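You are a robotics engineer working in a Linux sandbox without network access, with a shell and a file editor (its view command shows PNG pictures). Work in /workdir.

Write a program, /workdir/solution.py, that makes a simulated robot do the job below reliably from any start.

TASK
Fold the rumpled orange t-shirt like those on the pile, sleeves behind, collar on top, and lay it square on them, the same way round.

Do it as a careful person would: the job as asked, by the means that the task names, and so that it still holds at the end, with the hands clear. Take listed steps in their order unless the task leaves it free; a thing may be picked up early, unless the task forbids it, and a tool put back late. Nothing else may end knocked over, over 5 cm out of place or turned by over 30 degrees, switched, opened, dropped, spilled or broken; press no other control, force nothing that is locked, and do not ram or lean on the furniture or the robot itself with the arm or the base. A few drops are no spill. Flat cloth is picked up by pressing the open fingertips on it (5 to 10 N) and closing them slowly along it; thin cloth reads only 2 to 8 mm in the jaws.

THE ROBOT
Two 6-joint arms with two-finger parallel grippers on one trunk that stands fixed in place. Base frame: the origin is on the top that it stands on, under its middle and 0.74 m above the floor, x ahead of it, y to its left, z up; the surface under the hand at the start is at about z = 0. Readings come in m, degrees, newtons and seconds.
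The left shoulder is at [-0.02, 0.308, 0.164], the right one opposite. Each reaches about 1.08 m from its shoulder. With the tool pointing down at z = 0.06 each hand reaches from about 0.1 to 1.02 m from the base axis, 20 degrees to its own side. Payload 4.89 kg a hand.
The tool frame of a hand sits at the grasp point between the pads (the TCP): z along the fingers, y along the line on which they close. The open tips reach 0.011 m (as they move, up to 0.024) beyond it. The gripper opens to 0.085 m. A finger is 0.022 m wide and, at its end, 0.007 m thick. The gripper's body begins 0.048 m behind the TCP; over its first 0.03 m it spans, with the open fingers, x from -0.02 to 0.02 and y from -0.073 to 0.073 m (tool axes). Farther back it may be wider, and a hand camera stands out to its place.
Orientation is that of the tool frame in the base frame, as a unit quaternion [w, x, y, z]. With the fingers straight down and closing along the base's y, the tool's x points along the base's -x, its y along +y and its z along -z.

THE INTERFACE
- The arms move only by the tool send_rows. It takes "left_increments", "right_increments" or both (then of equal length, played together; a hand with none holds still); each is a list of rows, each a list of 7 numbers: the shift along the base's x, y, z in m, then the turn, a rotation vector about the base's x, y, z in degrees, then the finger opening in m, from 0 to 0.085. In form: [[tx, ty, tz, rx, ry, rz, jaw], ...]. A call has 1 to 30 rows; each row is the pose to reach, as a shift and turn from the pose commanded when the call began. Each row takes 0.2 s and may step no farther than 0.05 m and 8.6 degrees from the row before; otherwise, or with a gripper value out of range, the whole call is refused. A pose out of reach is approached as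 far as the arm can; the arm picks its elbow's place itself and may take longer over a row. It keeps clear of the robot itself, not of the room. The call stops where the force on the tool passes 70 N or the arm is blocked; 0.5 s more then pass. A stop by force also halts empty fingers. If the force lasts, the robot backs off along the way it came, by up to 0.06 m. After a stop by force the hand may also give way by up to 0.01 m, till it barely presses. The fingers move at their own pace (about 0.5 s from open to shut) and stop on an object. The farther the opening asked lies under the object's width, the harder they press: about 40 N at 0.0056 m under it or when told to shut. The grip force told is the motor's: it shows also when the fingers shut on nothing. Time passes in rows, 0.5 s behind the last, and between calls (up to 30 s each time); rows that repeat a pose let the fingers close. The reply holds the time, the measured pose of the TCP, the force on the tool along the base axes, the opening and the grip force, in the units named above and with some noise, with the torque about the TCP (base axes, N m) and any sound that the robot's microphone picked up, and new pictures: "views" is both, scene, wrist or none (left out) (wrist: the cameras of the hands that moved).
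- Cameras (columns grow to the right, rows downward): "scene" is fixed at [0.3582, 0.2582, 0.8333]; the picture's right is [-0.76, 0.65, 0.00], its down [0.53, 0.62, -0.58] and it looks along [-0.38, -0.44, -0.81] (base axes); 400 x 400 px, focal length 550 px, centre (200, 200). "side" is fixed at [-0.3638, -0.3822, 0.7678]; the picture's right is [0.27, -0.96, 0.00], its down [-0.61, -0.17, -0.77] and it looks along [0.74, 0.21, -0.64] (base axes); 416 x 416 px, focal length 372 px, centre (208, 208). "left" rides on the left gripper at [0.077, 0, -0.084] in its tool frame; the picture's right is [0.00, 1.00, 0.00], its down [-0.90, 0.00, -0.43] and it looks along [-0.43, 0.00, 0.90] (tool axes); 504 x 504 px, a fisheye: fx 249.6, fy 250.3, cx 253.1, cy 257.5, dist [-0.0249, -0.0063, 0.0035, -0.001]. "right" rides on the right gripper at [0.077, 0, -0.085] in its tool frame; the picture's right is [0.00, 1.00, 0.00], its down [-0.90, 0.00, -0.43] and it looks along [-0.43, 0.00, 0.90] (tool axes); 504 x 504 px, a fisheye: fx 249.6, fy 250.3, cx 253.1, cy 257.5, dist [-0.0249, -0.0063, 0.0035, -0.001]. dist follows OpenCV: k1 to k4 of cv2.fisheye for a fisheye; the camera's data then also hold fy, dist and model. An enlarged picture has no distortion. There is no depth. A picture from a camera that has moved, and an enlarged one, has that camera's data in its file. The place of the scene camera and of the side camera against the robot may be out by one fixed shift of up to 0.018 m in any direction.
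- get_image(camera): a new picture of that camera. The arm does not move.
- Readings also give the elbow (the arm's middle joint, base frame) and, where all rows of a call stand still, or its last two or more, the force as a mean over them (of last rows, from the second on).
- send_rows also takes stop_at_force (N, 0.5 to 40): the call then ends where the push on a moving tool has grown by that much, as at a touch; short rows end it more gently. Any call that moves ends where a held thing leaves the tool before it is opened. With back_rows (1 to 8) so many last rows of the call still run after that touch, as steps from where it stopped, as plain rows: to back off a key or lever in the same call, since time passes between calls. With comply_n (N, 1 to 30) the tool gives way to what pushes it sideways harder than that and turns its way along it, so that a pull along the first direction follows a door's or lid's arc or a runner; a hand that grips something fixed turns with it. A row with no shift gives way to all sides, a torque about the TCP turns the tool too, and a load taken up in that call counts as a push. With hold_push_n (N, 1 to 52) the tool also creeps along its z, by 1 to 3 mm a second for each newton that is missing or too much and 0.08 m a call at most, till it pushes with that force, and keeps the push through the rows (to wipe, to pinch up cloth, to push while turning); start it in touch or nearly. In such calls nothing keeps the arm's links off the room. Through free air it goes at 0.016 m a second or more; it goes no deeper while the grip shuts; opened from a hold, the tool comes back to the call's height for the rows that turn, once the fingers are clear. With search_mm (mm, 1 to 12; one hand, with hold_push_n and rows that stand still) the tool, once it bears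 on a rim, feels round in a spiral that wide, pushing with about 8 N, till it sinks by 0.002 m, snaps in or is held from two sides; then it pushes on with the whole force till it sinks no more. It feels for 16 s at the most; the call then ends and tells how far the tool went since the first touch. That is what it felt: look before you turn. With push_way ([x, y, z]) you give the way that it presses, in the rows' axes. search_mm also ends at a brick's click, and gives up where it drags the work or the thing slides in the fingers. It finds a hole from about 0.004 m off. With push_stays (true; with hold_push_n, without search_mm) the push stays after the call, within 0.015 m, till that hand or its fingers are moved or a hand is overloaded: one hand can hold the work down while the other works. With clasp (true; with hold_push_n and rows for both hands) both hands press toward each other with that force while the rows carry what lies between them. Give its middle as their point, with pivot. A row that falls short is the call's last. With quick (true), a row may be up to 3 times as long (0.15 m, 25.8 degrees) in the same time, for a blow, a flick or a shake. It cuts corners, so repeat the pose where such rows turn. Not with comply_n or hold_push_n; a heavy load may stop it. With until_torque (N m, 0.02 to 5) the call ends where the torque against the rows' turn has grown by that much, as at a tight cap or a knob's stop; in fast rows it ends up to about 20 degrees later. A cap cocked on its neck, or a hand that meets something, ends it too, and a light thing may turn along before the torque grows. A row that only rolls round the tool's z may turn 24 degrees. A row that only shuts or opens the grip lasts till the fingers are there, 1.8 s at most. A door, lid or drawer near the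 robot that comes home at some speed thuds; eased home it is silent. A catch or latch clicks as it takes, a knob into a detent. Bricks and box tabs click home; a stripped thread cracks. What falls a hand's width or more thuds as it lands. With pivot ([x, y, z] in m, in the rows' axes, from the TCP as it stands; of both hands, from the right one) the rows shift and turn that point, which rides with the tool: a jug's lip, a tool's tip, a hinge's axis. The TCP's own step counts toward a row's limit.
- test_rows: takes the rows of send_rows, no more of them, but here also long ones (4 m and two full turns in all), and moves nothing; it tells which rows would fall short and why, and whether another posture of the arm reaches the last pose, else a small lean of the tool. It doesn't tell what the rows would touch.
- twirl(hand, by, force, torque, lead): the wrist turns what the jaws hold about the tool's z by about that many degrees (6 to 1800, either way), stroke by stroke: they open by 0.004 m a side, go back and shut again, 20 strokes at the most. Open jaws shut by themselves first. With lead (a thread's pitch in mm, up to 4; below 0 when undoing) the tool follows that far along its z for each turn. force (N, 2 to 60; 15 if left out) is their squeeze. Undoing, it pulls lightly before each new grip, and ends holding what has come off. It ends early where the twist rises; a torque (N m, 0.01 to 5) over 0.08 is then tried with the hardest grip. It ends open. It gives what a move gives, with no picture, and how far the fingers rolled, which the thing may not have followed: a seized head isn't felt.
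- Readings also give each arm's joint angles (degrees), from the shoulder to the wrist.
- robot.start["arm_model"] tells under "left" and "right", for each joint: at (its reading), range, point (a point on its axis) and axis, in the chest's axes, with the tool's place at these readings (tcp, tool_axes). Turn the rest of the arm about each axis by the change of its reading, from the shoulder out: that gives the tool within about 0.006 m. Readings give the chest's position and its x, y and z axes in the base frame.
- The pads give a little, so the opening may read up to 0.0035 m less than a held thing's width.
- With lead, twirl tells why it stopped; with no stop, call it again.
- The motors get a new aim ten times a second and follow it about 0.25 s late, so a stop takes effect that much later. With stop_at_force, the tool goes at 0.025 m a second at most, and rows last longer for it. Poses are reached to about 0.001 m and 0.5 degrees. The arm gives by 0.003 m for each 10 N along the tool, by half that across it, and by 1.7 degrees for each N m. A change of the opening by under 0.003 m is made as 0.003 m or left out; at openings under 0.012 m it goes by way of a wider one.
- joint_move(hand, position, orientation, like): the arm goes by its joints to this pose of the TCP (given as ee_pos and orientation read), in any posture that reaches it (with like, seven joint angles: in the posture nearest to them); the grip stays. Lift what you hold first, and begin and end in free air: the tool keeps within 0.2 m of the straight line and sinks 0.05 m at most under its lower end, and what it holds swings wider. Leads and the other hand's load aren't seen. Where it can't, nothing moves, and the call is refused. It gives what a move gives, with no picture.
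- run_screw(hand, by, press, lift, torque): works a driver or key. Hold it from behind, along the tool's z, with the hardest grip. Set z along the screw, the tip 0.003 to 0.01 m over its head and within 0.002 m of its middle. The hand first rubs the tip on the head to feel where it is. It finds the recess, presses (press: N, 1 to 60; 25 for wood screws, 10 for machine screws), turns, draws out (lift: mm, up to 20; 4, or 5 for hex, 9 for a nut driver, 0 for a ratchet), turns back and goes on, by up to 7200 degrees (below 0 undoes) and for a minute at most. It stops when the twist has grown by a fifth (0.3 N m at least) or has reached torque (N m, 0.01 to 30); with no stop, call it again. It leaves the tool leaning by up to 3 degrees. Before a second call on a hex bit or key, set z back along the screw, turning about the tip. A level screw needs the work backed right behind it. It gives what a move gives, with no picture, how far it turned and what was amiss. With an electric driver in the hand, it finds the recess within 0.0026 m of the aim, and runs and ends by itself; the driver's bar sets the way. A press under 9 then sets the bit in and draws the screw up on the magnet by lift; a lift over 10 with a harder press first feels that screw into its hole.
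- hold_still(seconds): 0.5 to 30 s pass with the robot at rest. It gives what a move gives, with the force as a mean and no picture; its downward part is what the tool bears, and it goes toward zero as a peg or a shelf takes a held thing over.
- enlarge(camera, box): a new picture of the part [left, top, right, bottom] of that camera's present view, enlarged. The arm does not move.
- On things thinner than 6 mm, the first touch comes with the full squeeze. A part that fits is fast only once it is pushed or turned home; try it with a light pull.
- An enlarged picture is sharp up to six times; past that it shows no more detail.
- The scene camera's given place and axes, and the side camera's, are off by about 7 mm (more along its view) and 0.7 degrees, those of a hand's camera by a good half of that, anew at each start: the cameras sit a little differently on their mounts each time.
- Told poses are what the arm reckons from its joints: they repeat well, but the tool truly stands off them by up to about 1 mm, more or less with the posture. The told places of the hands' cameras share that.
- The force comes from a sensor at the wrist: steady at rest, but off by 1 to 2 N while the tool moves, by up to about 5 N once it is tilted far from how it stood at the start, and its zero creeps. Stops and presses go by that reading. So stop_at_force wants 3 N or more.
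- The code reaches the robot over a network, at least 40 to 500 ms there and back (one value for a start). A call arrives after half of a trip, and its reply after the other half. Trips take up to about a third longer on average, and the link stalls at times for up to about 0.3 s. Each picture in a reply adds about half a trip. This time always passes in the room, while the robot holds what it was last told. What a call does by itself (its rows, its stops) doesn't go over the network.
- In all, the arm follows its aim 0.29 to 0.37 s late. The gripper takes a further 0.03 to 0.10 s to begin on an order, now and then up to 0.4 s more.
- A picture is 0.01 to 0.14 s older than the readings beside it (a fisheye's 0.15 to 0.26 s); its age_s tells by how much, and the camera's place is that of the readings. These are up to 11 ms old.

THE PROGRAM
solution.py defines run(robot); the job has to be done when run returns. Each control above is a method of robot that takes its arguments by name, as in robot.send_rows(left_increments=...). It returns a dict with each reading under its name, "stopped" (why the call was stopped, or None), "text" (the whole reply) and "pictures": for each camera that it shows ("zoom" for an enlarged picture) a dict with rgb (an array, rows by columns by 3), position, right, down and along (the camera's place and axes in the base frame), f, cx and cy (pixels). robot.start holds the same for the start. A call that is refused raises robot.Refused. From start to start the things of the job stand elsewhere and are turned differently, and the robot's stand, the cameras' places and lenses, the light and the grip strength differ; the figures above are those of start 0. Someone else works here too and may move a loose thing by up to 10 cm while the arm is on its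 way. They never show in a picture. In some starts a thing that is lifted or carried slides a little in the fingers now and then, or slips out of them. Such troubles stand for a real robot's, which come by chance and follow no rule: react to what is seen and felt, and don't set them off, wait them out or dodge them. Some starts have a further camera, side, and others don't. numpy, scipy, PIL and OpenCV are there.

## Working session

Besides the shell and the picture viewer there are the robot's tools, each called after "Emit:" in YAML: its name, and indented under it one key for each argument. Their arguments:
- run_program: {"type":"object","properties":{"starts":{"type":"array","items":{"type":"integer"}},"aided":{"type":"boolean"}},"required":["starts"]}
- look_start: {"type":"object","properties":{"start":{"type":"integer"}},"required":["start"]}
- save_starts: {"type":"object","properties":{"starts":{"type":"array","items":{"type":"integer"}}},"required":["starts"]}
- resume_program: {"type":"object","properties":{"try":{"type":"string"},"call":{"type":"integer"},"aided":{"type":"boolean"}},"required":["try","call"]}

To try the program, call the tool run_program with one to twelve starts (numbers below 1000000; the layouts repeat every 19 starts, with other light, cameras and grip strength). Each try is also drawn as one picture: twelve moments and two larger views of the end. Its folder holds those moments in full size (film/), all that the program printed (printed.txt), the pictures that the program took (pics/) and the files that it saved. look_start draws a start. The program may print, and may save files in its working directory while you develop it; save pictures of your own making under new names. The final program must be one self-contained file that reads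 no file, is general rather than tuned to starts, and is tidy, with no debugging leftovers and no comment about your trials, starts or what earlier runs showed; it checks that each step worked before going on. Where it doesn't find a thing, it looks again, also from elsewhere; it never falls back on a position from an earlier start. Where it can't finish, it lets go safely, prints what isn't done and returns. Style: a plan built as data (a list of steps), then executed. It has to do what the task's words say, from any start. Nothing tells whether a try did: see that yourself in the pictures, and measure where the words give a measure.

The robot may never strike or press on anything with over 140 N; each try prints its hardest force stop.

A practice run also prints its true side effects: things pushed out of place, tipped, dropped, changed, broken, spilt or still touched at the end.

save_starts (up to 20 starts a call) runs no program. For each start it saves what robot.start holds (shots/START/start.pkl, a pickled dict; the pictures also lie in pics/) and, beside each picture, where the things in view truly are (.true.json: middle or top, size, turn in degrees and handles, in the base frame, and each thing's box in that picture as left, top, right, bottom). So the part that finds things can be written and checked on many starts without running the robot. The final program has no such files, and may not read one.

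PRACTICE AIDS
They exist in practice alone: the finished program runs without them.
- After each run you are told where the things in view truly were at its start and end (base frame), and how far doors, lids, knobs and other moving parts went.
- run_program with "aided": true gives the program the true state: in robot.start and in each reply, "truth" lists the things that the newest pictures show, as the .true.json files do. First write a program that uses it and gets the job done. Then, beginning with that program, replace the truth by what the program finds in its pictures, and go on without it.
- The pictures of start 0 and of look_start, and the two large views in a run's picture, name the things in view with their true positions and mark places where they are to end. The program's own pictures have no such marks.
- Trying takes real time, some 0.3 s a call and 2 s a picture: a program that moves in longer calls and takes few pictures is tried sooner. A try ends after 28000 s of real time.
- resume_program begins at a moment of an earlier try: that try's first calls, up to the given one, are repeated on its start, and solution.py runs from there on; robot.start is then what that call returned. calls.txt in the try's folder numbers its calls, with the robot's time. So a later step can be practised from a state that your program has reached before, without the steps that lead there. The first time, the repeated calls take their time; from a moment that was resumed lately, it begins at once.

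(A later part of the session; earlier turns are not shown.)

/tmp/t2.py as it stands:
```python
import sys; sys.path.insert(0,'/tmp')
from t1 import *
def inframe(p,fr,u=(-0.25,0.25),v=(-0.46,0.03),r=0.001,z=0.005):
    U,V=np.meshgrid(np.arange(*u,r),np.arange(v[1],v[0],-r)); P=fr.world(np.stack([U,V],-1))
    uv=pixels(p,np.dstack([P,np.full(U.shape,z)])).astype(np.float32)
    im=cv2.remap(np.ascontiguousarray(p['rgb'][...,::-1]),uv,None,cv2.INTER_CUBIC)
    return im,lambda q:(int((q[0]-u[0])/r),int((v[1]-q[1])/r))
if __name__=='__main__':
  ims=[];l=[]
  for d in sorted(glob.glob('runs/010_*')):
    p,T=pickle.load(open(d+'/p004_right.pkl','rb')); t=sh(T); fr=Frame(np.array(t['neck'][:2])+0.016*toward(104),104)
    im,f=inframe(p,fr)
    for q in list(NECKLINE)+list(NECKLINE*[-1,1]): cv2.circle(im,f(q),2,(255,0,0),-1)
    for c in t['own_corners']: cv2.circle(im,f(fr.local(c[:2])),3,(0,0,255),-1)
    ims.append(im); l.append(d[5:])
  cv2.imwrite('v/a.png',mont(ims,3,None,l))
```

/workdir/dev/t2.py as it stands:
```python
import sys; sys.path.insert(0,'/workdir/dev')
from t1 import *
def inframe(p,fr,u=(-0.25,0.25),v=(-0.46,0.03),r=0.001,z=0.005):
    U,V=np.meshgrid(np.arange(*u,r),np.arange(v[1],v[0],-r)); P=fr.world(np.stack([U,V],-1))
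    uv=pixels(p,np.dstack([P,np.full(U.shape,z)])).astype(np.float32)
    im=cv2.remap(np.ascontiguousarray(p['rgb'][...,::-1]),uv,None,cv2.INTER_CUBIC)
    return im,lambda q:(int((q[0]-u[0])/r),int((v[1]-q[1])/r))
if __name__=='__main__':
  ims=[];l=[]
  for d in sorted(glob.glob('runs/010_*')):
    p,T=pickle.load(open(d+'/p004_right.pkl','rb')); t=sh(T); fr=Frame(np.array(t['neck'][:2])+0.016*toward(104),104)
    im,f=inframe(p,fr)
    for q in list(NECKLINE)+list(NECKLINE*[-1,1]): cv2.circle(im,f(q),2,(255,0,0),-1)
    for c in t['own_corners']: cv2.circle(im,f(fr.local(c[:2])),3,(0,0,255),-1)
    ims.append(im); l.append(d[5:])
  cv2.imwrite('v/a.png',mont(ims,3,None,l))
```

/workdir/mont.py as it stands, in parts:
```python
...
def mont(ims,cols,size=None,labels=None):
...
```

```bash
cd /workdir; cat src/f_plan.py; echo ------; cat mk.sh; echo ------; cat dev/tail.py; echo ------; cat dev/e15.py; echo -----; cat dev/e12.py; echo -----; cat dev/e14.py; echo ----; cat dev/ws.py; echo ----; cat fin.py; cat last.sh; cat show.py
```

```text
# ---------------------------------------------------------------- the plan

@dataclass
class Step:
    """Something to do, and the test, on the latest look, of whether its result holds."""
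    name: str
    act: callable
    holds: callable = None


PLAN = [
    Step("survey the table and the pile", Job.survey),
    Step("shake the shirt out", Job.shake_out, Job.hem_shows),
    Step("spread it face down", Job.spread, Job.lies_flat),
    Step("fold the far side in", lambda job: job.fold_side(1), lambda job: job.sides_folded(1)),
    Step("fold the near side in", lambda job: job.fold_side(-1), lambda job: job.sides_folded(-1, 1)),
    Step("fold the hem up", Job.fold_up, Job.is_packet),
    Step("slide the pile out to both hands", Job.fetch_pile, Job.pile_at_hand),
    Step("lay the shirt on the pile", Job.stack, Job.lies_square),
    Step("slide the pile back", Job.return_pile, Job.pile_is_home),
    Step("take the hands clear", Job.withdraw),
]
------
#!/bin/bash
# usage: mk.sh exp [state pickles]  -> solution.py from src + dev/exp.py + dev/tail.py
cd /workdir; e=$1; shift; cat src/[a-y]_*.py dev/$e.py dev/tail.py > solution.py
[ $# -gt 0 ] && python3 -c "
import sys,pickle,base64
print('STATES=%r'%base64.b64encode(pickle.dumps([pickle.load(open(f,'rb')) for f in sys.argv[1:]])))" "$@" >> solution.py
exit 0
------

# ================= development only
import base64, sys, builtins, pickle, re, time, traceback
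def print(*a):
    with open("log.txt","a") as f: builtins.print(*a,file=f)
class Spy:
    def __init__(s,r): s.r=r; s.start=r.start; s.Refused=r.Refused; s.n=0; s.k=0; s.k0=0; s.t=0; s.side=True; s.truth=r.start.get('truth'); s.cpu=time.process_time()
    def __getattr__(s,name):
        f=getattr(s.r,name)
        def call(**kw):
            t0=time.time(); cpu=time.process_time()-s.cpu; rep=f(**kw); s.k+=1; s.t=rep.get('t',s.t)
            if rep.get('truth'): s.truth=rep['truth']
            if 'left_ee_pos' in rep and name!='get_image':
                n=max([len(v) for k,v in kw.items() if 'incr' in k] or [0])
                print(f"#{s.k} t={rep['t']:.1f} real={time.time()-t0:.0f} cpu={cpu:.1f} n={n}",*[f"{h[0].upper()} {np.round(rep[h+'_ee_pos'],3).tolist()} F{rep[h+'_ft_force']} w{rep[h+'_width']} g{rep[h+'_finger_force']}" for h in HANDS if h+'_increments' in kw or n==0],(rep['stopped'] or '')[:70])
                for l in rep['text'].split('\n'):
                    if not re.match(r't:|(left|right)_|chest|(left |right )?joints allow|stopped in row . .(left|right) hand.: the force on the tool ch',l): print('   !',l[:200])
            for c,p in (rep.get('pictures') or {}).items():
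                s.n+=1; pickle.dump((p,rep.get('truth')),open(f'p{s.n:03d}_{c}.pkl','wb')); print(f'#{s.k} pic',s.n,c,*[(t['centre'],t.get('yaw')) for t in rep.get('truth') or [] if 'folded' in t['name'] and abs(p['position'][2]-0.387)<0.02])
            s.cpu=time.process_time()
            return rep
        return call
    def mark(s,j,name):
        print('MARK',name,'call',s.k+getattr(s,'k0',0))
        st={k:((type(v).__name__,vars(v)) if isinstance(v,(Frame,Room)) else v) for k,v in vars(j).items() if k not in ('robot','arms','cloth','top')}
        st['room']=('Room',{k:v for k,v in vars(j.arms.room).items() if k!='margins'}); st['call']=s.k+getattr(s,'k0',0)
        pickle.dump((s.t,st),open(f'state_{name}.pkl','wb'))
    def restore(s):
        j=Job(s); t,st=min(pickle.loads(base64.b64decode(STATES)),key=lambda a:abs(a[0]-s.start['t'])); print('restored',t,s.start['t'])
        for k,v in st.items():
            if isinstance(v,tuple) and isinstance(v[0],str): v=globals()[v[0]](**v[1])
            if k=='room': j.arms.room=v
            elif k=='call': s.k0=v
            else: setattr(j,k,v)
        if j.pile: j.note_pile(j.pile)
        return j
    def snap(s,*cams):
        for c in cams:
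            try: s.r.get_image(camera=c); s.k+=1
            except Exception as e: print('snap',c,e)
    def shirt(s):
        return {k:np.array(v) for t in s.truth if t['name']=='orange t-shirt' for k,v in t.items()}
_plan=Arms.plan
def _spyplan(s,*a,**k):
    r=_plan(s,*a,**k)
    if r[1]<-0.002 and sys._getframe(1).f_code.co_name=='move':
        for h,ns in r[0].items():
            o=HANDS[h=='left']; on=r[0].get(o) or [s.pose(o)]*len(ns); f=lambda n:(np.array([q.tip for q in n]),np.array([q.yaw for q in n]),np.array([q.lean for q in n]))
            m=s.room.clearance(h,*f(ns),arm_shape(o,*f(on))[0]); k=m.argmin(); M=np.array(s.room.margins)[:,k]
            if m[k]<-0.002: print('   clearance %.3f'%m[k],[f.name for f in traceback.extract_stack()[-6:-2] if f.name not in ('trial','fold','run','<module>')],h,f'node {k}/{len(ns)-1}',(['joint','own','mast','other','wall','table']+list(s.room.boxes))[M.argmin()],ns[k].tip.round(2),int(ns[k].yaw),ns[k].lean.round())
    return r
Arms.plan=_spyplan
def run(robot):
    try: trial(Spy(robot))
    except Exception: print(traceback.format_exc())
------

def trial(robot,fake=False):
    j=Job(robot); tries=0; k=0
    while k<len(PLAN):
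        step=PLAN[k]; step.act(j)
        if k==0:
            h=int(1e4*sum(np.abs(robot.start['left_ee_pos']+robot.start['right_ee_pos'])))
            j.variant=dict(spring=(0.009,0.004)[h%2],inset=(0.028,0.017)[(h//2)%2]); print('VARIANT',j.variant,j.pile,j.neck_place); print('SURVEYED',robot.n)
        ok=step.holds is None or step.holds(j); print('STEP',step.name,ok); robot.mark(j,str(k))
        if ok: k+=1
        elif k in (3,4) and tries<2: tries+=1
        else: break
-----

def stack_r(self,inside=0.008,opening=0.04,over=0.03):
    arms, packet, pile = self.arms, self.packet, self.pile
    top = pile.size[1] / 2 + 0.008
    length, turn = packet.size[1], nearest_turn(pile.turn + 180 - packet.turn, 0)
    pinches = []
    for side in (-1, 1):
        u = side * (packet.size[0] / 2 - 0.028)
        v = self.cloth.reach(packet, 1, -1, u - 0.01, u + 0.01) + inside
        lift = [Way(at(packet.world((u, v + length * share)), z), 0) for share, z in ((0.12, 0.09), (0.5, 0.18), (0.9, length + 0.03))]
        lift.append(Way(lift[-1].tip + (PILE_HEIGHT + 0.005) * UP, 0))
        first, last = top + over, -top + 0.012
        lay = [Way(at(pile.world((-u, first)), PILE_HEIGHT + length + 0.035), turn)]
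        lay += [Way(at(pile.world((-u, first + (last - first) * share)), PILE_HEIGHT + z), turn, speed=0.1)
                for share, z in ((0.04, length), (0.5, 0.55 * length), (0.9, 0.04), (1, 0.02))]
        pinches.append(Pinch(packet.world((u, v)), packet.turn, slack=6, height=0.014, opening=opening, later=lift + lay))
    p=by_hand(*pinches)
    arms.pinch(p,4,5)
    arms.carry({h:q.later[:4] for h,q in p.items()}); self.robot.snap('left','right','scene')
    arms.carry({h:q.later[4:] for h,q in p.items()}); self.robot.snap('left','right')
    arms.let_go(0.025, -0.008 * pile.axes[1])

def trial(robot,fake=False):
    j=robot.restore()
    j.look(spot=j.packet.origin); j.is_packet()
    try: stack_r(j)
    except Setback as e: print('SETBACK',e)
    j.arms.travel({"left": j.parked("left"), "right": j.above(j.pile.origin, 0.28)}); j.picture("right")
-----

def stack_p(self,opening=0.042,tilt=10,force=10):
    arms, packet, pile = self.arms, self.packet, self.pile
    neck,mis=self.cloth.neck(Frame(self.cloth.middle,packet.turn)); fr=Frame(neck,packet.turn); print('neck',packet.local(neck),mis)
    length = -self.cloth.reach(fr,1,-1,-0.06,0.06); print('length',length)
    turn = nearest_turn(pile.turn + 180 - packet.turn, 0)
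    top=pile.size[1]/2+0.008; off=packet.local(neck)[0]
    pinches = []
    for side in (-1, 1):
        u = side * 0.074
        edge=self.cloth.reach(fr, 1, 1, u - 0.008, u + 0.008); v = edge + 0.005 - opening/2; print('edge',edge)
        hang=length+edge-opening+0.012
        lift = [Way(at(fr.world((u, v - hang * share)), z), 0) for share, z in ((0.2, 0.09), (0.6, 0.16), (0.95, hang + 0.03))]
        lift.append(Way(lift[-1].tip + (PILE_HEIGHT + 0.005) * UP, 0))
        first,last = -top-0.008, top+edge-0.036
        lay = [Way(at(pile.world((-u-off, first)), PILE_HEIGHT + hang + 0.035), turn)]
        lay += [Way(at(pile.world((-u-off, first + (last-first) * share)), PILE_HEIGHT + z), turn, speed=0.1,liked=tuple(-l*pile.axes[1]))
                    for share, z, l in ((0.03, hang,0), (0.5, 0.58 * hang,10), (0.9, 0.05,25), (1, 0.017,30))]
        pinches.append(Pinch(fr.world((u, v)), packet.turn, slack=6, height=0.008, opening=opening, later=lift + lay, tilt=tuple(-tilt*packet.axes[1])))
    p=by_hand(*pinches)
    arms.pinch(p,force,6)
    arms.carry({h:q.later for h,q in p.items()}); self.robot.snap('left','right')
    arms.holding={}; P={h:arms.pose(h) for h in HANDS}; print(P)
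    def rows(*R): return {h:np.array([[*q.tip+at(d*pile.axes[1],z),q.yaw,*q.lean,w] for d,z,w in R]) for h,q in P.items()}
    arms.play(rows((0.003,0,0.024),(0.006,0,0.024))); self.robot.snap('left','right')
    arms.play(rows((0.014,0,0.024),(0.022,0,0.024))); self.robot.snap('left','right')
    arms.move({h:[Way(q.tip+at(0.05*pile.axes[1],0),speed=0.05,liked=tuple(q.lean/2))] for h,q in P.items()}); self.robot.snap('left','right')
    arms.move({h:[Way(q.tip+at(0.055*pile.axes[1],0.06))] for h,q in P.items()})

def trial(robot,fake=False):
    j=robot.restore()
    j.look(spot=j.packet.origin); j.is_packet()
    try: stack_p(j)
    except Setback as e: print('SETBACK',e)
    j.arms.travel({"left": j.parked("left"), "right": j.above(j.pile.origin, 0.28)}); j.picture("right")
----
import sys; sys.path[:0]=['/workdir','/workdir/dev']
from solution import *
from builtins import print
import pickle
ST=pickle.load(open('/workdir/shots/0/start.pkl','rb'))
class R: start=ST
def job(wall,edge):
    j=Job(R()); room=j.arms.room; room.wall=wall
    room.boxes['clutter']=(np.array([wall-0.33,edge+0.3]),0,np.array([0.06,0.3,0.145])); room.boxes['tall']=(np.array([wall-0.07,edge+0.4]),0,np.array([0.07,0.3,0.24]))
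    j.neck_place=np.array([min(0.3,wall-0.315),min(-0.015,edge-0.04)]); return j
NAMES=['joint','own','mast','other','wall','table']
def assess(j,pinches,verbose=False):
    A=j.arms; poses=A.choose_pinches(pinches); st={h:poses.get(h) or j.parked(h) for h in HANDS}
    ways={h:[replace(w,yaw=None if w.yaw is None else poses[h].yaw+w.yaw) for w in p.later] for h,p in pinches.items()}
    pl,least=A.plan(ways,st); f=lambda n:(np.array([q.tip for q in n]),np.array([q.yaw for q in n]),np.array([q.lean for q in n]))
    worst=(9,)
    for h,ns in pl.items():
        o=HANDS[h=='left']; on=pl.get(o) or [st[o]]*len(ns); m=A.room.clearance(h,*f(ns),arm_shape(o,*f(on))[0]); k=m.argmin(); M=np.array(A.room.margins)
        worst=min(worst,(round(float(m[k]),3),h[0],f'{k}/{len(ns)-1}',(NAMES+list(A.room.boxes))[M[:,k].argmin()]))
        if verbose:
            for k,n in enumerate(ns): print(h[0],k,n.tip.round(2),int(n.yaw),n.lean.round(),m[k].round(3),(NAMES+list(A.room.boxes))[M[:,k].argmin()])
    return worst,max(np.linalg.norm(ns[-1].lean) for ns in pl.values())
class C:
    def reach(s,*a): return -0.11
def stack(j,xy,turn,verbose=False):
    j.packet=Slab(Frame(j.neck_place,AXIS).world((0,-0.11)),AXIS,np.array([0.175,0.22])); j.cloth=C(); j.note_pile(Slab(np.array(xy),turn,np.array([0.178,0.21])))
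    got={}; j.take_and_lay=lambda p,*a,**k:got.update(p); j.look_at_stack=lambda:0; j.stack(); return assess(j,got,verbose)
if __name__=='__main__':
  wall=float(sys.argv[1])
  for turn in (-16,0,20):
    print('turn',turn)
    for y in (-0.42,-0.46,-0.5,-0.54):
        print(' y',y,*['| %.2f %s'%(x,' '.join(map(str,stack(job(wall,wall-0.535),(x,y),turn)[0]))) for x in np.arange(0.32,wall-0.17,0.03)])
----
"""fin.py RUN[,RUN] [picture index from end] [starts]: the stacked shirt in the true top shirt's frame, with that shirt's outline"""
import sys; sys.path.insert(0,'/workdir/dev')
from t2 import *
ims=[];l=[]; back=int(sys.argv[2]) if len(sys.argv)>2 else 1; only=sys.argv[3].split(',') if len(sys.argv)>3 else None
ds=[d for r in sys.argv[1].split(',') for d in sorted(glob.glob(f'runs/{r}_*')) if not only or d.split('start')[1] in only]
r=0.0006 if len(ds)<7 else 0.0008
for d in ds:
    p,T=pickle.load(open(sorted(glob.glob(d+'/p*right.pkl'))[-back],'rb')); P=[t for t in T or [] if 'folded' in t['name']]
    if P: t=max(P,key=lambda t:t['centre'][2]); fr=Frame(np.array(t['centre'][:2]),t['yaw']+90)
    else:
        q=min(TopView(p,0.082).patches(),key=lambda q:np.linalg.norm(q.middle-p['position'][:2])); fr=q.slab(0)[0]
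    im,f=inframe(p,fr,(-0.14,0.14),(-0.15,0.15),r,0.082)
    if P:
        cv2.rectangle(im,f((-0.0945,0.1145)),f((0.0945,-0.1145)),(255,255,255),1); t=sh(T)
        for c in t['own_corners']+[t['neck']]: cv2.circle(im,f(fr.local(c[:2])),3,(255,0,0),-1)
        print(d,len(P),'neck',fr.local(t['neck'][:2]),t['neck'][2],'corners',fr.local(np.array(t['own_corners'])[:,:2]).ravel(),{k:v for k,v in t.items() if k not in('own_corners','neck','name','box')})
    ims.append(im); l.append(d[5:])
cv2.imwrite('v/a.png',mont(ims,min(len(ims),3 if len(ds)<7 else 4),None,l))
#!/bin/bash
for d in runs/$1_*; do echo "== ${d#*start} $(grep -o "VARIANT {[^}]*}" $d/log.txt | cut -c9-)"; grep -h "${2:-^   !\|Setback:\|Error\|Refused\|False$\|clearance -0.0[1-9]\|clearance -0.00[6-9]}" $d/log.txt | cut -c1-${3:-170}; done
"""show.py RUN [starts]: the pictures after the survey, each centred on the shirt; -> v/a.png"""
import sys; sys.path.insert(0,'/workdir/dev')
from t1 import *
from t2 import inframe
run=sys.argv[1]; lo,hi=(int(a) for a in sys.argv[2].split(':')); rows=[]; R=float(sys.argv[3]) if len(sys.argv)>3 else 0.0024
only=sys.argv[4].split(',') if len(sys.argv)>4 else None
for d in sorted(sum((glob.glob(f'runs/{r}_*') for r in run.split(',')),[])):
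    if only and d.split('start')[1] not in only: continue
    fs=[f for f in sorted(glob.glob(d+'/p*.pkl'))]
    import re
    L=open(d+'/log.txt').read(); m=re.search(r'SURVEYED (\d+)',L); n0=int(m.group(1)) if m else [k for k,f in enumerate(fs) if 'left' in f][1]
    row=[]
    for f in fs[n0:][lo:hi]:
        p,T=pickle.load(open(f,'rb')); P=TopView(p,0.005).patches(); high=p['position'][2]<0.41
        c=min((q.middle for q in P),key=lambda m:np.linalg.norm(m-p['position'][:2])) if P else np.array(p['position'][:2])
        if high: c=np.array(p['position'][:2])
        k=0.65 if high else 1
        im,_=inframe(p,Frame(c,103 if not high else 0),(-0.25*k,0.25*k),(-0.27*k,0.27*k),R*k,0.07 if high else 0.005); row.append((im,d.split('start')[1]+' '+os.path.basename(f)[1:4]))
    rows.append(row)
n=max(map(len,rows)); ims=[];l=[]
for r in rows:
    r=r+[(np.zeros((9,9,3),np.uint8),'')]*(n-len(r)); ims+=[a for a,b in r]; l+=[b for a,b in r]
cv2.imwrite('v/a.png',mont(ims,n if n>2 else 3*n,None,l))
```

```bash
cd /workdir; python3 fin.py 023 1 76,77,83,84,87,91; cp v/a.png v/fin023.png; python3 show.py 023 3:8 0.0020 76,77,83,84,87; ls runs | tail -30; nproc
```

```text
runs/023_start76 3 neck [-0.039  0.108] 0.064 corners [-0.095  0.022  0.091  0.051  0.039  0.053 -0.008  0.024] {'centre': [0.105, -0.677, 0.074], 'corners': [[0.219, -0.778, 0.064], [0.25, -0.634, 0.052], [0.022, -0.573, 0.075], [-0.004, -0.747, 0.071]], 'top_z': 0.101, 'lies_open': 0.33}
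runs/023_start77 3 neck [-0.045  0.116] 0.063 corners [-0.103  0.05   0.104  0.051  0.044  0.066 -0.014  0.048] {'centre': [0.143, -0.618, 0.07], 'corners': [[0.092, -0.743, 0.079], [0.285, -0.649, 0.076], [0.246, -0.515, 0.038], [0.017, -0.575, 0.073]], 'top_z': 0.102, 'lies_open': 0.34}
runs/023_start83 3 neck [0.009 0.108] 0.064 corners [-0.075  0.073  0.058  0.056  0.053  0.015  0.02   0.018] {'centre': [0.048, -0.639, 0.077], 'corners': [[0.159, -0.737, 0.064], [0.159, -0.549, 0.068], [-0.05, -0.558, 0.068], [-0.048, -0.72, 0.087]], 'top_z': 0.099, 'lies_open': 0.29}
runs/023_start84 3 neck [-0.021  0.119] 0.058 corners [-0.109  0.061  0.096  0.056  0.048  0.037 -0.012  0.041] {'centre': [0.168, -0.614, 0.071], 'corners': [[0.096, -0.734, 0.069], [0.303, -0.675, 0.068], [0.247, -0.488, 0.047], [0.046, -0.547, 0.067]], 'top_z': 0.092, 'lies_open': 0.35}
runs/023_start87 3 neck [0.008 0.107] 0.064 corners [-0.087  0.053  0.046  0.054  0.04   0.053  0.007  0.015] {'centre': [0.066, -0.657, 0.079], 'corners': [[0.006, -0.763, 0.076], [0.212, -0.694, 0.062], [0.128, -0.536, 0.067], [-0.056, -0.617, 0.072]], 'top_z': 0.104, 'lies_open': 0.28}
runs/023_start91 3 neck [-0.029  0.106] 0.064 corners [-0.115  0.061  0.103  0.065  0.046  0.054  0.006  0.047] {'centre': [0.181, -0.625, 0.072], 'corners': [[0.136, -0.747, 0.075], [0.32, -0.679, 0.071], [0.223, -0.487, 0.051], [0.048, -0.584, 0.077]], 'top_z': 0.096, 'lies_open': 0.34}
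020_start68
020_start72
020_start73
021_start0
021_start1
021_start10
021_start11
021_start2
021_start3
021_start4
021_start5
021_start6
021_start7
021_start8
021_start9
022_start0
022_start1
022_start2
023_start76
023_start77
023_start79
023_start81
023_start83
023_start84
023_start87
023_start89
023_start90
023_start91
023_start92
023_start93
2
```

View /workdir/v/fin023.png

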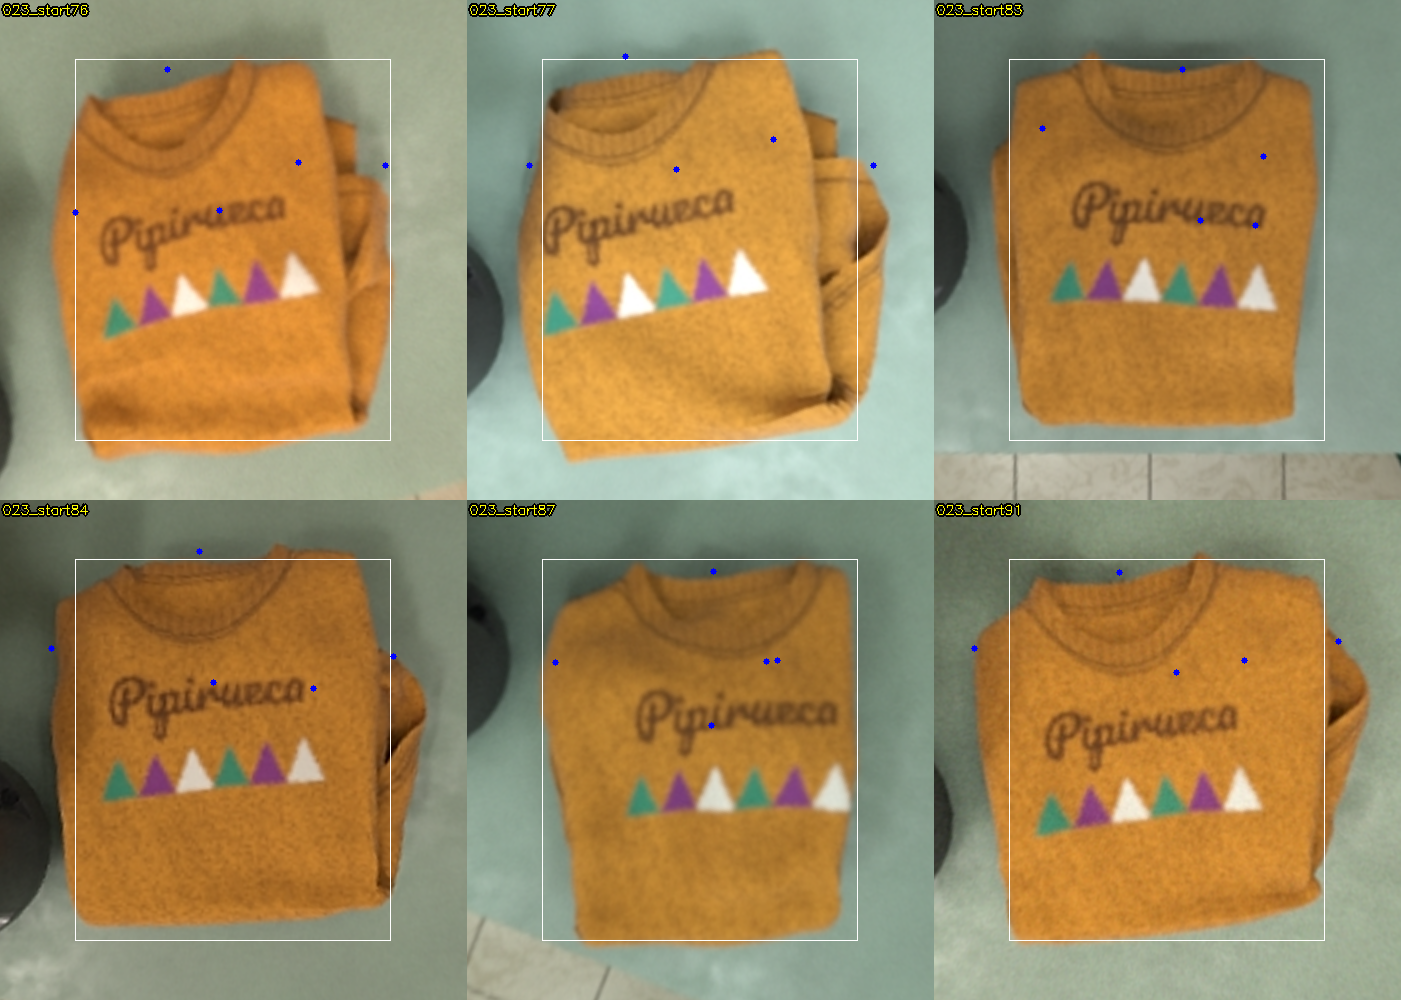

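View /workdir/v/a.png

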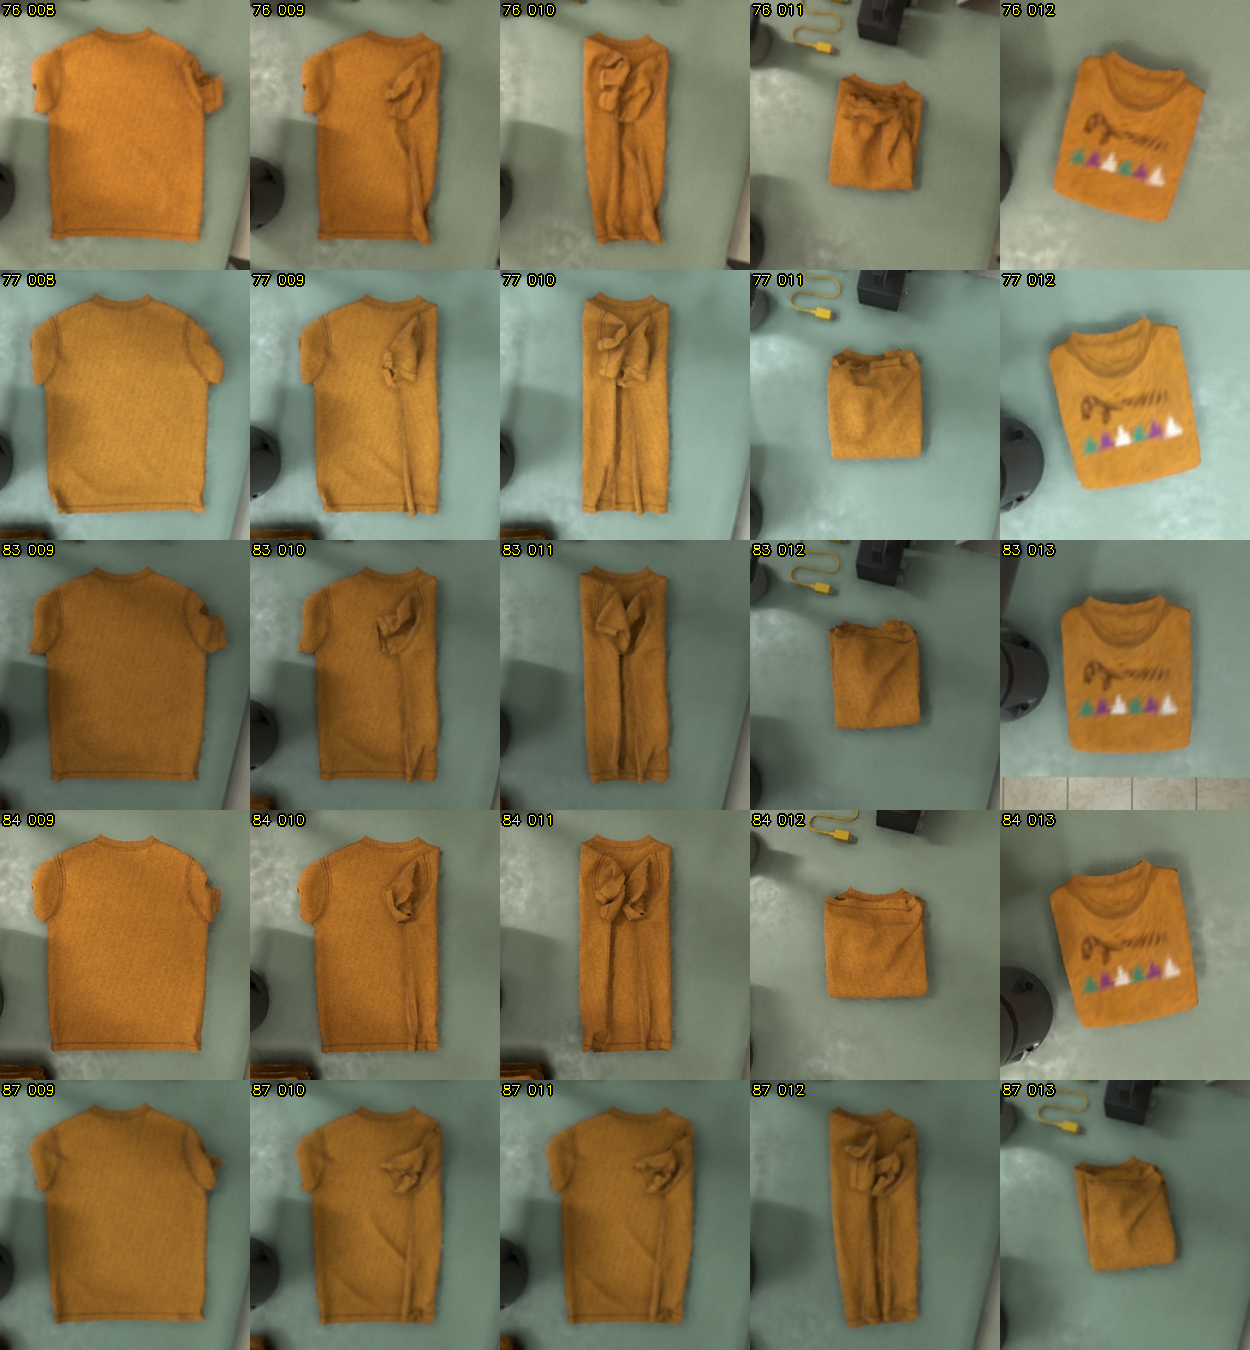

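```bash
cd /workdir; ls -d runs/01[2-9]*; cat pv.py; for r in 016 017 018; do ls runs/${r}_*/pics | tr '\n' ' '; echo; done; cat dev/t2.py; cat mont.py
```

```text
runs/012_start20
runs/012_start23
runs/012_start24
runs/012_start25
runs/012_start27
runs/012_start28
runs/012_start29
runs/012_start30
runs/012_start31
runs/012_start33
runs/012_start34
runs/012_start36
runs/013_start38
runs/013_start41
runs/013_start47
runs/013_start49
runs/013_start51
runs/013_start54
runs/014_start51
runs/015_start51
runs/016_start51
runs/017_start51
runs/018_start51
"""pv.py RUN N [cols] [size]: the last N pictures of a run"""
import glob,cv2,sys
from mont import mont
fs=sum((sorted(glob.glob(d+'/pics/*.png'))[-int(sys.argv[2]):] for r in sys.argv[1].split(',') for d in sorted(glob.glob(f'runs/{r}*'))),[])
cv2.imwrite('v/a.png',mont([cv2.imread(f) for f in fs],int(sys.argv[3]) if len(sys.argv)>3 else 4,int(sys.argv[4]) if len(sys.argv)>4 else 450,[f[5:8]+f[14:17]+f.split('/')[-1][:-4] for f in fs]))
091_right.json 091_right.png 093_right.json 093_right.png 098_left.json 098_left.png 099_right.json 099_right.png 101_left.json 101_left.png 102_right.json 102_right.png 104_side.json 104_side.png 105_scene.json 105_scene.png 107_left.json 107_left.png 108_right.json 108_right.png 113_right.json 113_right.png 
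091_right.json 091_right.png 093_right.json 093_right.png 101_left.json 101_left.png 102_right.json 102_right.png 104_left.json 104_left.png 105_right.json 105_right.png 107_left.json 107_left.png 108_right.json 108_right.png 110_left.json 110_left.png 111_right.json 111_right.png 115_right.json 115_right.png 
091_right.json 091_right.png 093_right.json 093_right.png 099_left.json 099_left.png 100_right.json 100_right.png 101_scene.json 101_scene.png 104_left.json 104_left.png 105_right.json 105_right.png 110_right.json 110_right.png 
import sys; sys.path.insert(0,'/workdir/dev')
from t1 import *
def inframe(p,fr,u=(-0.25,0.25),v=(-0.46,0.03),r=0.001,z=0.005):
    U,V=np.meshgrid(np.arange(*u,r),np.arange(v[1],v[0],-r)); P=fr.world(np.stack([U,V],-1))
    uv=pixels(p,np.dstack([P,np.full(U.shape,z)])).astype(np.float32)
    im=cv2.remap(np.ascontiguousarray(p['rgb'][...,::-1]),uv,None,cv2.INTER_CUBIC)
    return im,lambda q:(int((q[0]-u[0])/r),int((v[1]-q[1])/r))
if __name__=='__main__':
  ims=[];l=[]
  for d in sorted(glob.glob('runs/010_*')):
    p,T=pickle.load(open(d+'/p004_right.pkl','rb')); t=sh(T); fr=Frame(np.array(t['neck'][:2])+0.016*toward(104),104)
    im,f=inframe(p,fr)
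    for q in list(NECKLINE)+list(NECKLINE*[-1,1]): cv2.circle(im,f(q),2,(255,0,0),-1)
    for c in t['own_corners']: cv2.circle(im,f(fr.local(c[:2])),3,(0,0,255),-1)
    ims.append(im); l.append(d[5:])
  cv2.imwrite('v/a.png',mont(ims,3,None,l))
import cv2, numpy as np
def mont(ims,cols,size=None,labels=None):
    out=[]
    if size: ims=[cv2.resize(i,(size,int(size*i.shape[0]/i.shape[1]))) for i in ims]
    H=max(i.shape[0] for i in ims); W=max(i.shape[1] for i in ims)
    for k,i in enumerate(ims):
        o=np.zeros((H,W,3),np.uint8); o[:i.shape[0],:i.shape[1]]=i
        if labels:
            cv2.putText(o,labels[k],(2,14),0,.45,(0,0,0),3); cv2.putText(o,labels[k],(2,14),0,.45,(0,255,255),1)
        out.append(o)
    while len(out)%cols: out.append(np.zeros((H,W,3),np.uint8))
    return np.vstack([np.hstack(out[i:i+cols]) for i in range(0,len(out),cols)])
```

```bash
cd /workdir; python3 - <<'E'
import cv2,glob
from mont import mont
fs=['017_start51/pics/093_right','017_start51/pics/101_left','017_start51/pics/105_right','017_start51/pics/115_right','016_start51/pics/099_right','016_start51/pics/101_left','016_start51/pics/107_left','016_start51/pics/113_right','018_start51/pics/099_left','018_start51/pics/101_scene','018_start51/pics/104_left','018_start51/pics/110_right']
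ims=[]
for f in fs:
    i=cv2.imread('runs/'+f+'.png'); 
    if 'scene' not in f: i=i[130:480,77:427]
    ims.append(i)
cv2.imwrite('v/a.png',mont(ims,4,350,[f[:3]+f[16:] for f in fs]))
E
```

```text
(no output)
```

View /workdir/v/a.png

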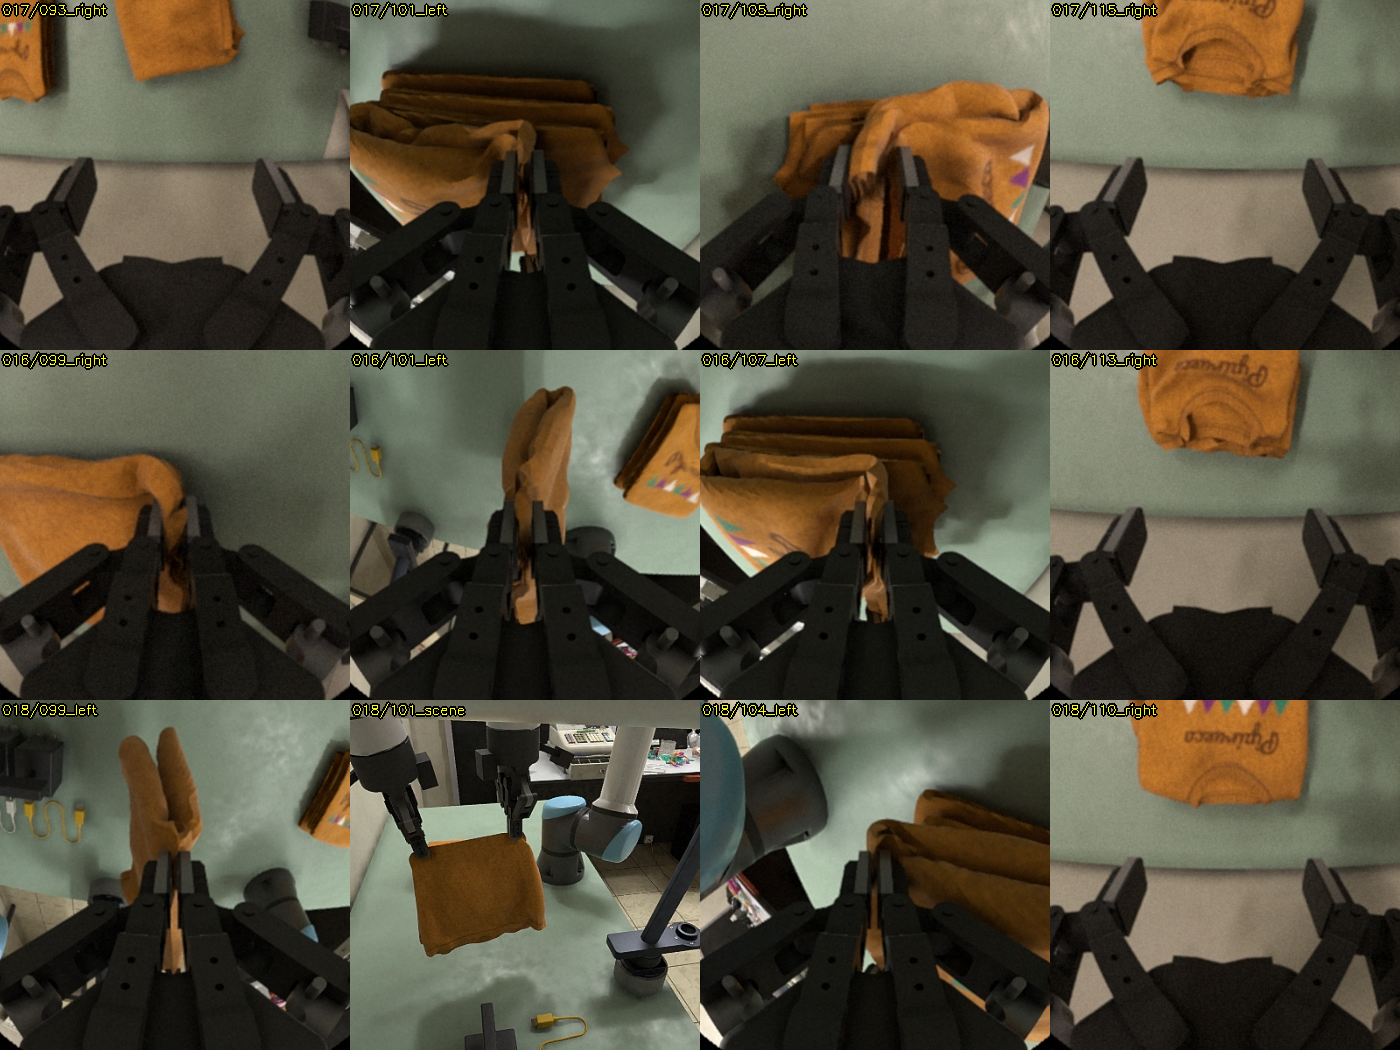

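```bash
cd /workdir; for s in 76 77 83 84 87 91 92; do f=runs/023_start$s/log.txt; echo "== $s $(grep -o "VARIANT {[^}]*}" $f)"; grep "reaches\|packet" $f | tail -4 | head -3| cut -c1-150; awk '/MARK 6/{p=1} /MARK 7/{p=0} p' $f | grep '^#' | grep ' L .* R ' | sed -n '2,5p' | sed -E 's/real=[0-9]+ cpu=[0-9.]+ //' | cut -c1-190; done
```

```text
== 76 VARIANT {'spring': 0.004, 'inset': 0.028}
   reaches [[58, 58, 70, 75, 79, 82, 83, 85, 89]] line 0.081 length 0.419
   reaches [[65, 70, 75, 78, 80, 81, 82, 82, 81], [66, 64, 73, 77, 80, 83, 83, 85, 90]] line 0.081 length 0.417
   packet [ 0.003 -0.096] -7.0 [0.173 0.219] 0.96
#73 t=193.6 n=5 L [0.38, -0.212, 0.032] F[-0.9, -0.5, 2.9] w0.0409 g0.8 R [0.259, -0.232, 0.039] F[0.5, -0.2, 1.0] w0.04 g0.0 
#74 t=195.0 n=1 L [0.38, -0.213, 0.034] F[-1.2, 0.5, 5.9] w0.0053 g41.6 R [0.259, -0.232, 0.039] F[0.7, -0.3, 1.6] w0.0039 g41.7 
#75 t=202.3 n=30 L [0.43, -0.42, 0.232] F[-0.4, -1.2, -1.4] w0.0045 g41.7 R [0.401, -0.541, 0.236] F[0.2, -0.4, 0.1] w0.0036 g41.7 
#76 t=205.5 n=11 L [0.297, -0.392, 0.098] F[1.3, -1.1, 0.1] w0.0039 g41.3 R [0.255, -0.502, 0.104] F[0.9, -0.1, 1.4] w0.0036 g41.7 
== 77 VARIANT {'spring': 0.004, 'inset': 0.028}
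   reaches [[80, 82, 84, 84, 83, 84, 83, 84, 87]] line 0.084 length 0.434
   reaches [[97, 97, 95, 94, 92, 91, 90, 89, 89], [72, 75, 77, 77, 77, 78, 78, 80, 84]] line 0.084 length 0.436
   packet [ 0.003 -0.107] 2.0 [0.187 0.215] 0.95
#73 t=190.0 n=5 L [0.398, -0.205, 0.037] F[-0.1, -0.5, 1.8] w0.0403 g0.2 R [0.265, -0.241, 0.039] F[1.4, 0.4, 2.0] w0.04 g0.3 
#74 t=191.2 n=1 L [0.398, -0.205, 0.038] F[0.0, -0.1, 2.8] w0.0038 g40.3 R [0.265, -0.24, 0.039] F[1.4, 1.9, 3.3] w0.0029 g39.8 
#75 t=198.3 n=30 L [0.392, -0.391, 0.228] F[0.6, 0.0, 0.1] w0.0032 g40.5 R [0.425, -0.525, 0.23] F[0.7, 0.4, 0.7] w0.0026 g39.8 
#76 t=201.3 n=11 L [0.263, -0.43, 0.097] F[2.8, -0.3, 3.8] w0.0029 g39.6 R [0.283, -0.564, 0.105] F[2.1, 1.0, 1.8] w0.0026 g39.8 
== 83 VARIANT {'spring': 0.004, 'inset': 0.017}
   reaches [[80, 82, 85, 84, 83, 84, 84, 84, 86]] line 0.082 length 0.425
   reaches [[76, 80, 80, 81, 81, 81, 82, 83, 85], [84, 85, 87, 84, 83, 84, 83, 83, 85]] line 0.082 length 0.428
   packet [ 0.    -0.106] 2.0 [0.177 0.211] 0.96
#76 t=190.4 n=5 L [0.403, -0.192, 0.037] F[-0.2, 0.0, 0.6] w0.04 g0.1 R [0.264, -0.234, 0.037] F[0.4, 0.2, 1.0] w0.0396 g0.2 
#77 t=191.6 n=1 L [0.403, -0.192, 0.037] F[-0.2, -0.5, 1.1] w0.0044 g19.2 R [0.264, -0.234, 0.037] F[0.5, 0.2, 1.6] w0.0059 g20.1 
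#78 t=198.5 n=30 L [0.43, -0.397, 0.223] F[0.1, -0.8, 0.0] w0.004 g19.3 R [0.434, -0.545, 0.223] F[0.3, -0.4, 0.7] w0.0048 g19.1 
#79 t=201.2 n=10 L [0.298, -0.404, 0.102] F[-0.9, -1.2, 1.1] w0.0035 g20.0 R [0.294, -0.547, 0.105] F[1.5, -0.9, 1.4] w0.0044 g19.7 
== 84 VARIANT {'spring': 0.004, 'inset': 0.028}
   reaches [[93, 93, 94, 93, 93, 92, 91, 92, 94]] line 0.083 length 0.432
   reaches [[80, 85, 87, 87, 87, 86, 87, 88, 87], [97, 98, 97, 96, 95, 95, 93, 93, 95]] line 0.083 length 0.435
   packet [ 0.001 -0.106] 1.0 [0.202 0.214] 0.96
#75 t=182.0 n=5 L [0.425, -0.202, 0.038] F[0.5, 0.5, 1.9] w0.0394 g0.3 R [0.28, -0.238, 0.035] F[-0.6, -0.1, 0.2] w0.0401 g0.3 
#76 t=183.4 n=1 L [0.425, -0.202, 0.038] F[-0.1, 0.0, 1.3] w0.0037 g19.8 R [0.28, -0.238, 0.036] F[-0.3, -0.5, 1.2] w0.0041 g19.7 
#77 t=190.3 n=30 L [0.41, -0.389, 0.222] F[-0.1, 0.0, 1.0] w0.0027 g19.7 R [0.445, -0.534, 0.223] F[-0.2, 0.4, -0.6] w0.0037 g19.9 
#78 t=194.0 n=10 L [0.283, -0.421, 0.102] F[1.5, 0.1, 3.0] w0.0027 g20.2 R [0.31, -0.565, 0.104] F[0.6, -0.1, 0.3] w0.0037 g20.0 
== 87 VARIANT {'spring': 0.009, 'inset': 0.028}
   reaches [[68, 76, 84, 91, 94, 97, 99, 102, 102]] line 0.079 length 0.431
   reaches [[59, 63, 68, 71, 73, 74, 74, 74, 73], [86, 89, 92, 95, 95, 96, 97, 100, 101]] line 0.079 length 0.430
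   packet [ 0.009 -0.103] 4.5 [0.178 0.216] 0.95
#84 t=197.5 n=5 L [0.413, -0.191, 0.036] F[-0.7, -0.5, 1.4] w0.0405 g0.3 R [0.291, -0.234, 0.038] F[-0.4, 0.1, 1.2] w0.0399 g0.1 
#85 t=198.7 n=1 L [0.414, -0.19, 0.037] F[-0.7, 0.1, 2.7] w0.0036 g42.7 R [0.291, -0.234, 0.039] F[0.2, 0.2, 1.7] w0.0027 g42.5 
#86 t=205.7 n=30 L [0.389, -0.387, 0.238] F[-0.3, -0.3, 0.3] w0.0027 g42.5 R [0.44, -0.508, 0.24] F[0.3, 0.5, -0.1] w0.0024 g43.0 
#87 t=209.0 n=12 L [0.262, -0.449, 0.096] F[0.6, -1.4, 3.0] w0.0024 g43.2 R [0.296, -0.564, 0.104] F[0.6, 0.9, 1.4] w0.0024 g43.0 
== 91 VARIANT {'spring': 0.009, 'inset': 0.028}
   reaches [[84, 88, 92, 93, 93, 92, 90, 91, 92]] line 0.078 length 0.434
   reaches [[83, 85, 87, 87, 87, 88, 88, 90, 90], [80, 85, 88, 90, 90, 90, 89, 90, 92]] line 0.078 length 0.435
   packet [ 0.002 -0.11 ] 1.0 [0.193 0.212] 0.95
#74 t=176.0 n=5 L [0.422, -0.207, 0.037] F[-1.0, -0.4, 1.8] w0.04 g0.5 R [0.286, -0.244, 0.036] F[-0.3, 0.2, 0.7] w0.0404 g0.1 
#75 t=177.4 n=1 L [0.422, -0.207, 0.037] F[-0.7, -1.1, 2.4] w0.0036 g41.4 R [0.286, -0.244, 0.037] F[0.1, -0.3, 1.5] w0.002 g41.1 
#76 t=184.4 n=30 L [0.431, -0.368, 0.255] F[0.1, -0.8, -0.9] w0.0032 g40.5 R [0.492, -0.496, 0.255] F[-0.2, 0.7, 0.3] w0.002 g41.4 
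#77 t=187.8 n=13 L [0.284, -0.45, 0.099] F[0.3, -0.6, 1.6] w0.0028 g40.8 R [0.334, -0.575, 0.104] F[0.4, 1.0, 1.0] w0.002 g40.9 
== 92 VARIANT {'spring': 0.009, 'inset': 0.028}
   reaches [[70, 75, 77, 79, 81, 82, 82, 83, 85]] line 0.078 length 0.436
   reaches [[63, 67, 71, 73, 75, 77, 78, 79, 81], [89, 90, 89, 89, 88, 88, 86, 86, 87]] line 0.078 length 0.439
   packet [ 0.003 -0.106] 1.0 [0.174 0.213] 0.96
#75 t=178.9 n=5 L [0.42, -0.204, 0.033] F[-0.5, -1.1, 1.9] w0.0406 g0.4 R [0.298, -0.232, 0.035] F[0.5, -0.3, 0.2] w0.0403 g0.3 
#76 t=180.1 n=1 L [0.42, -0.204, 0.034] F[-0.6, -1.3, 3.1] w0.0058 g19.7 R [0.298, -0.232, 0.036] F[0.5, -0.1, 0.8] w0.0045 g20.4 
#77 t=187.0 n=30 L [0.416, -0.387, 0.233] F[-0.4, -0.9, 1.8] w0.0038 g19.4 R [0.458, -0.507, 0.236] F[-0.3, 0.6, -0.7] w0.0038 g20.0 
#78 t=190.0 n=11 L [0.283, -0.446, 0.1] F[0.9, -2.1, 2.1] w0.0038 g19.6 R [0.316, -0.563, 0.105] F[0.3, 0.5, 0.0] w0.0038 g19.9 
```

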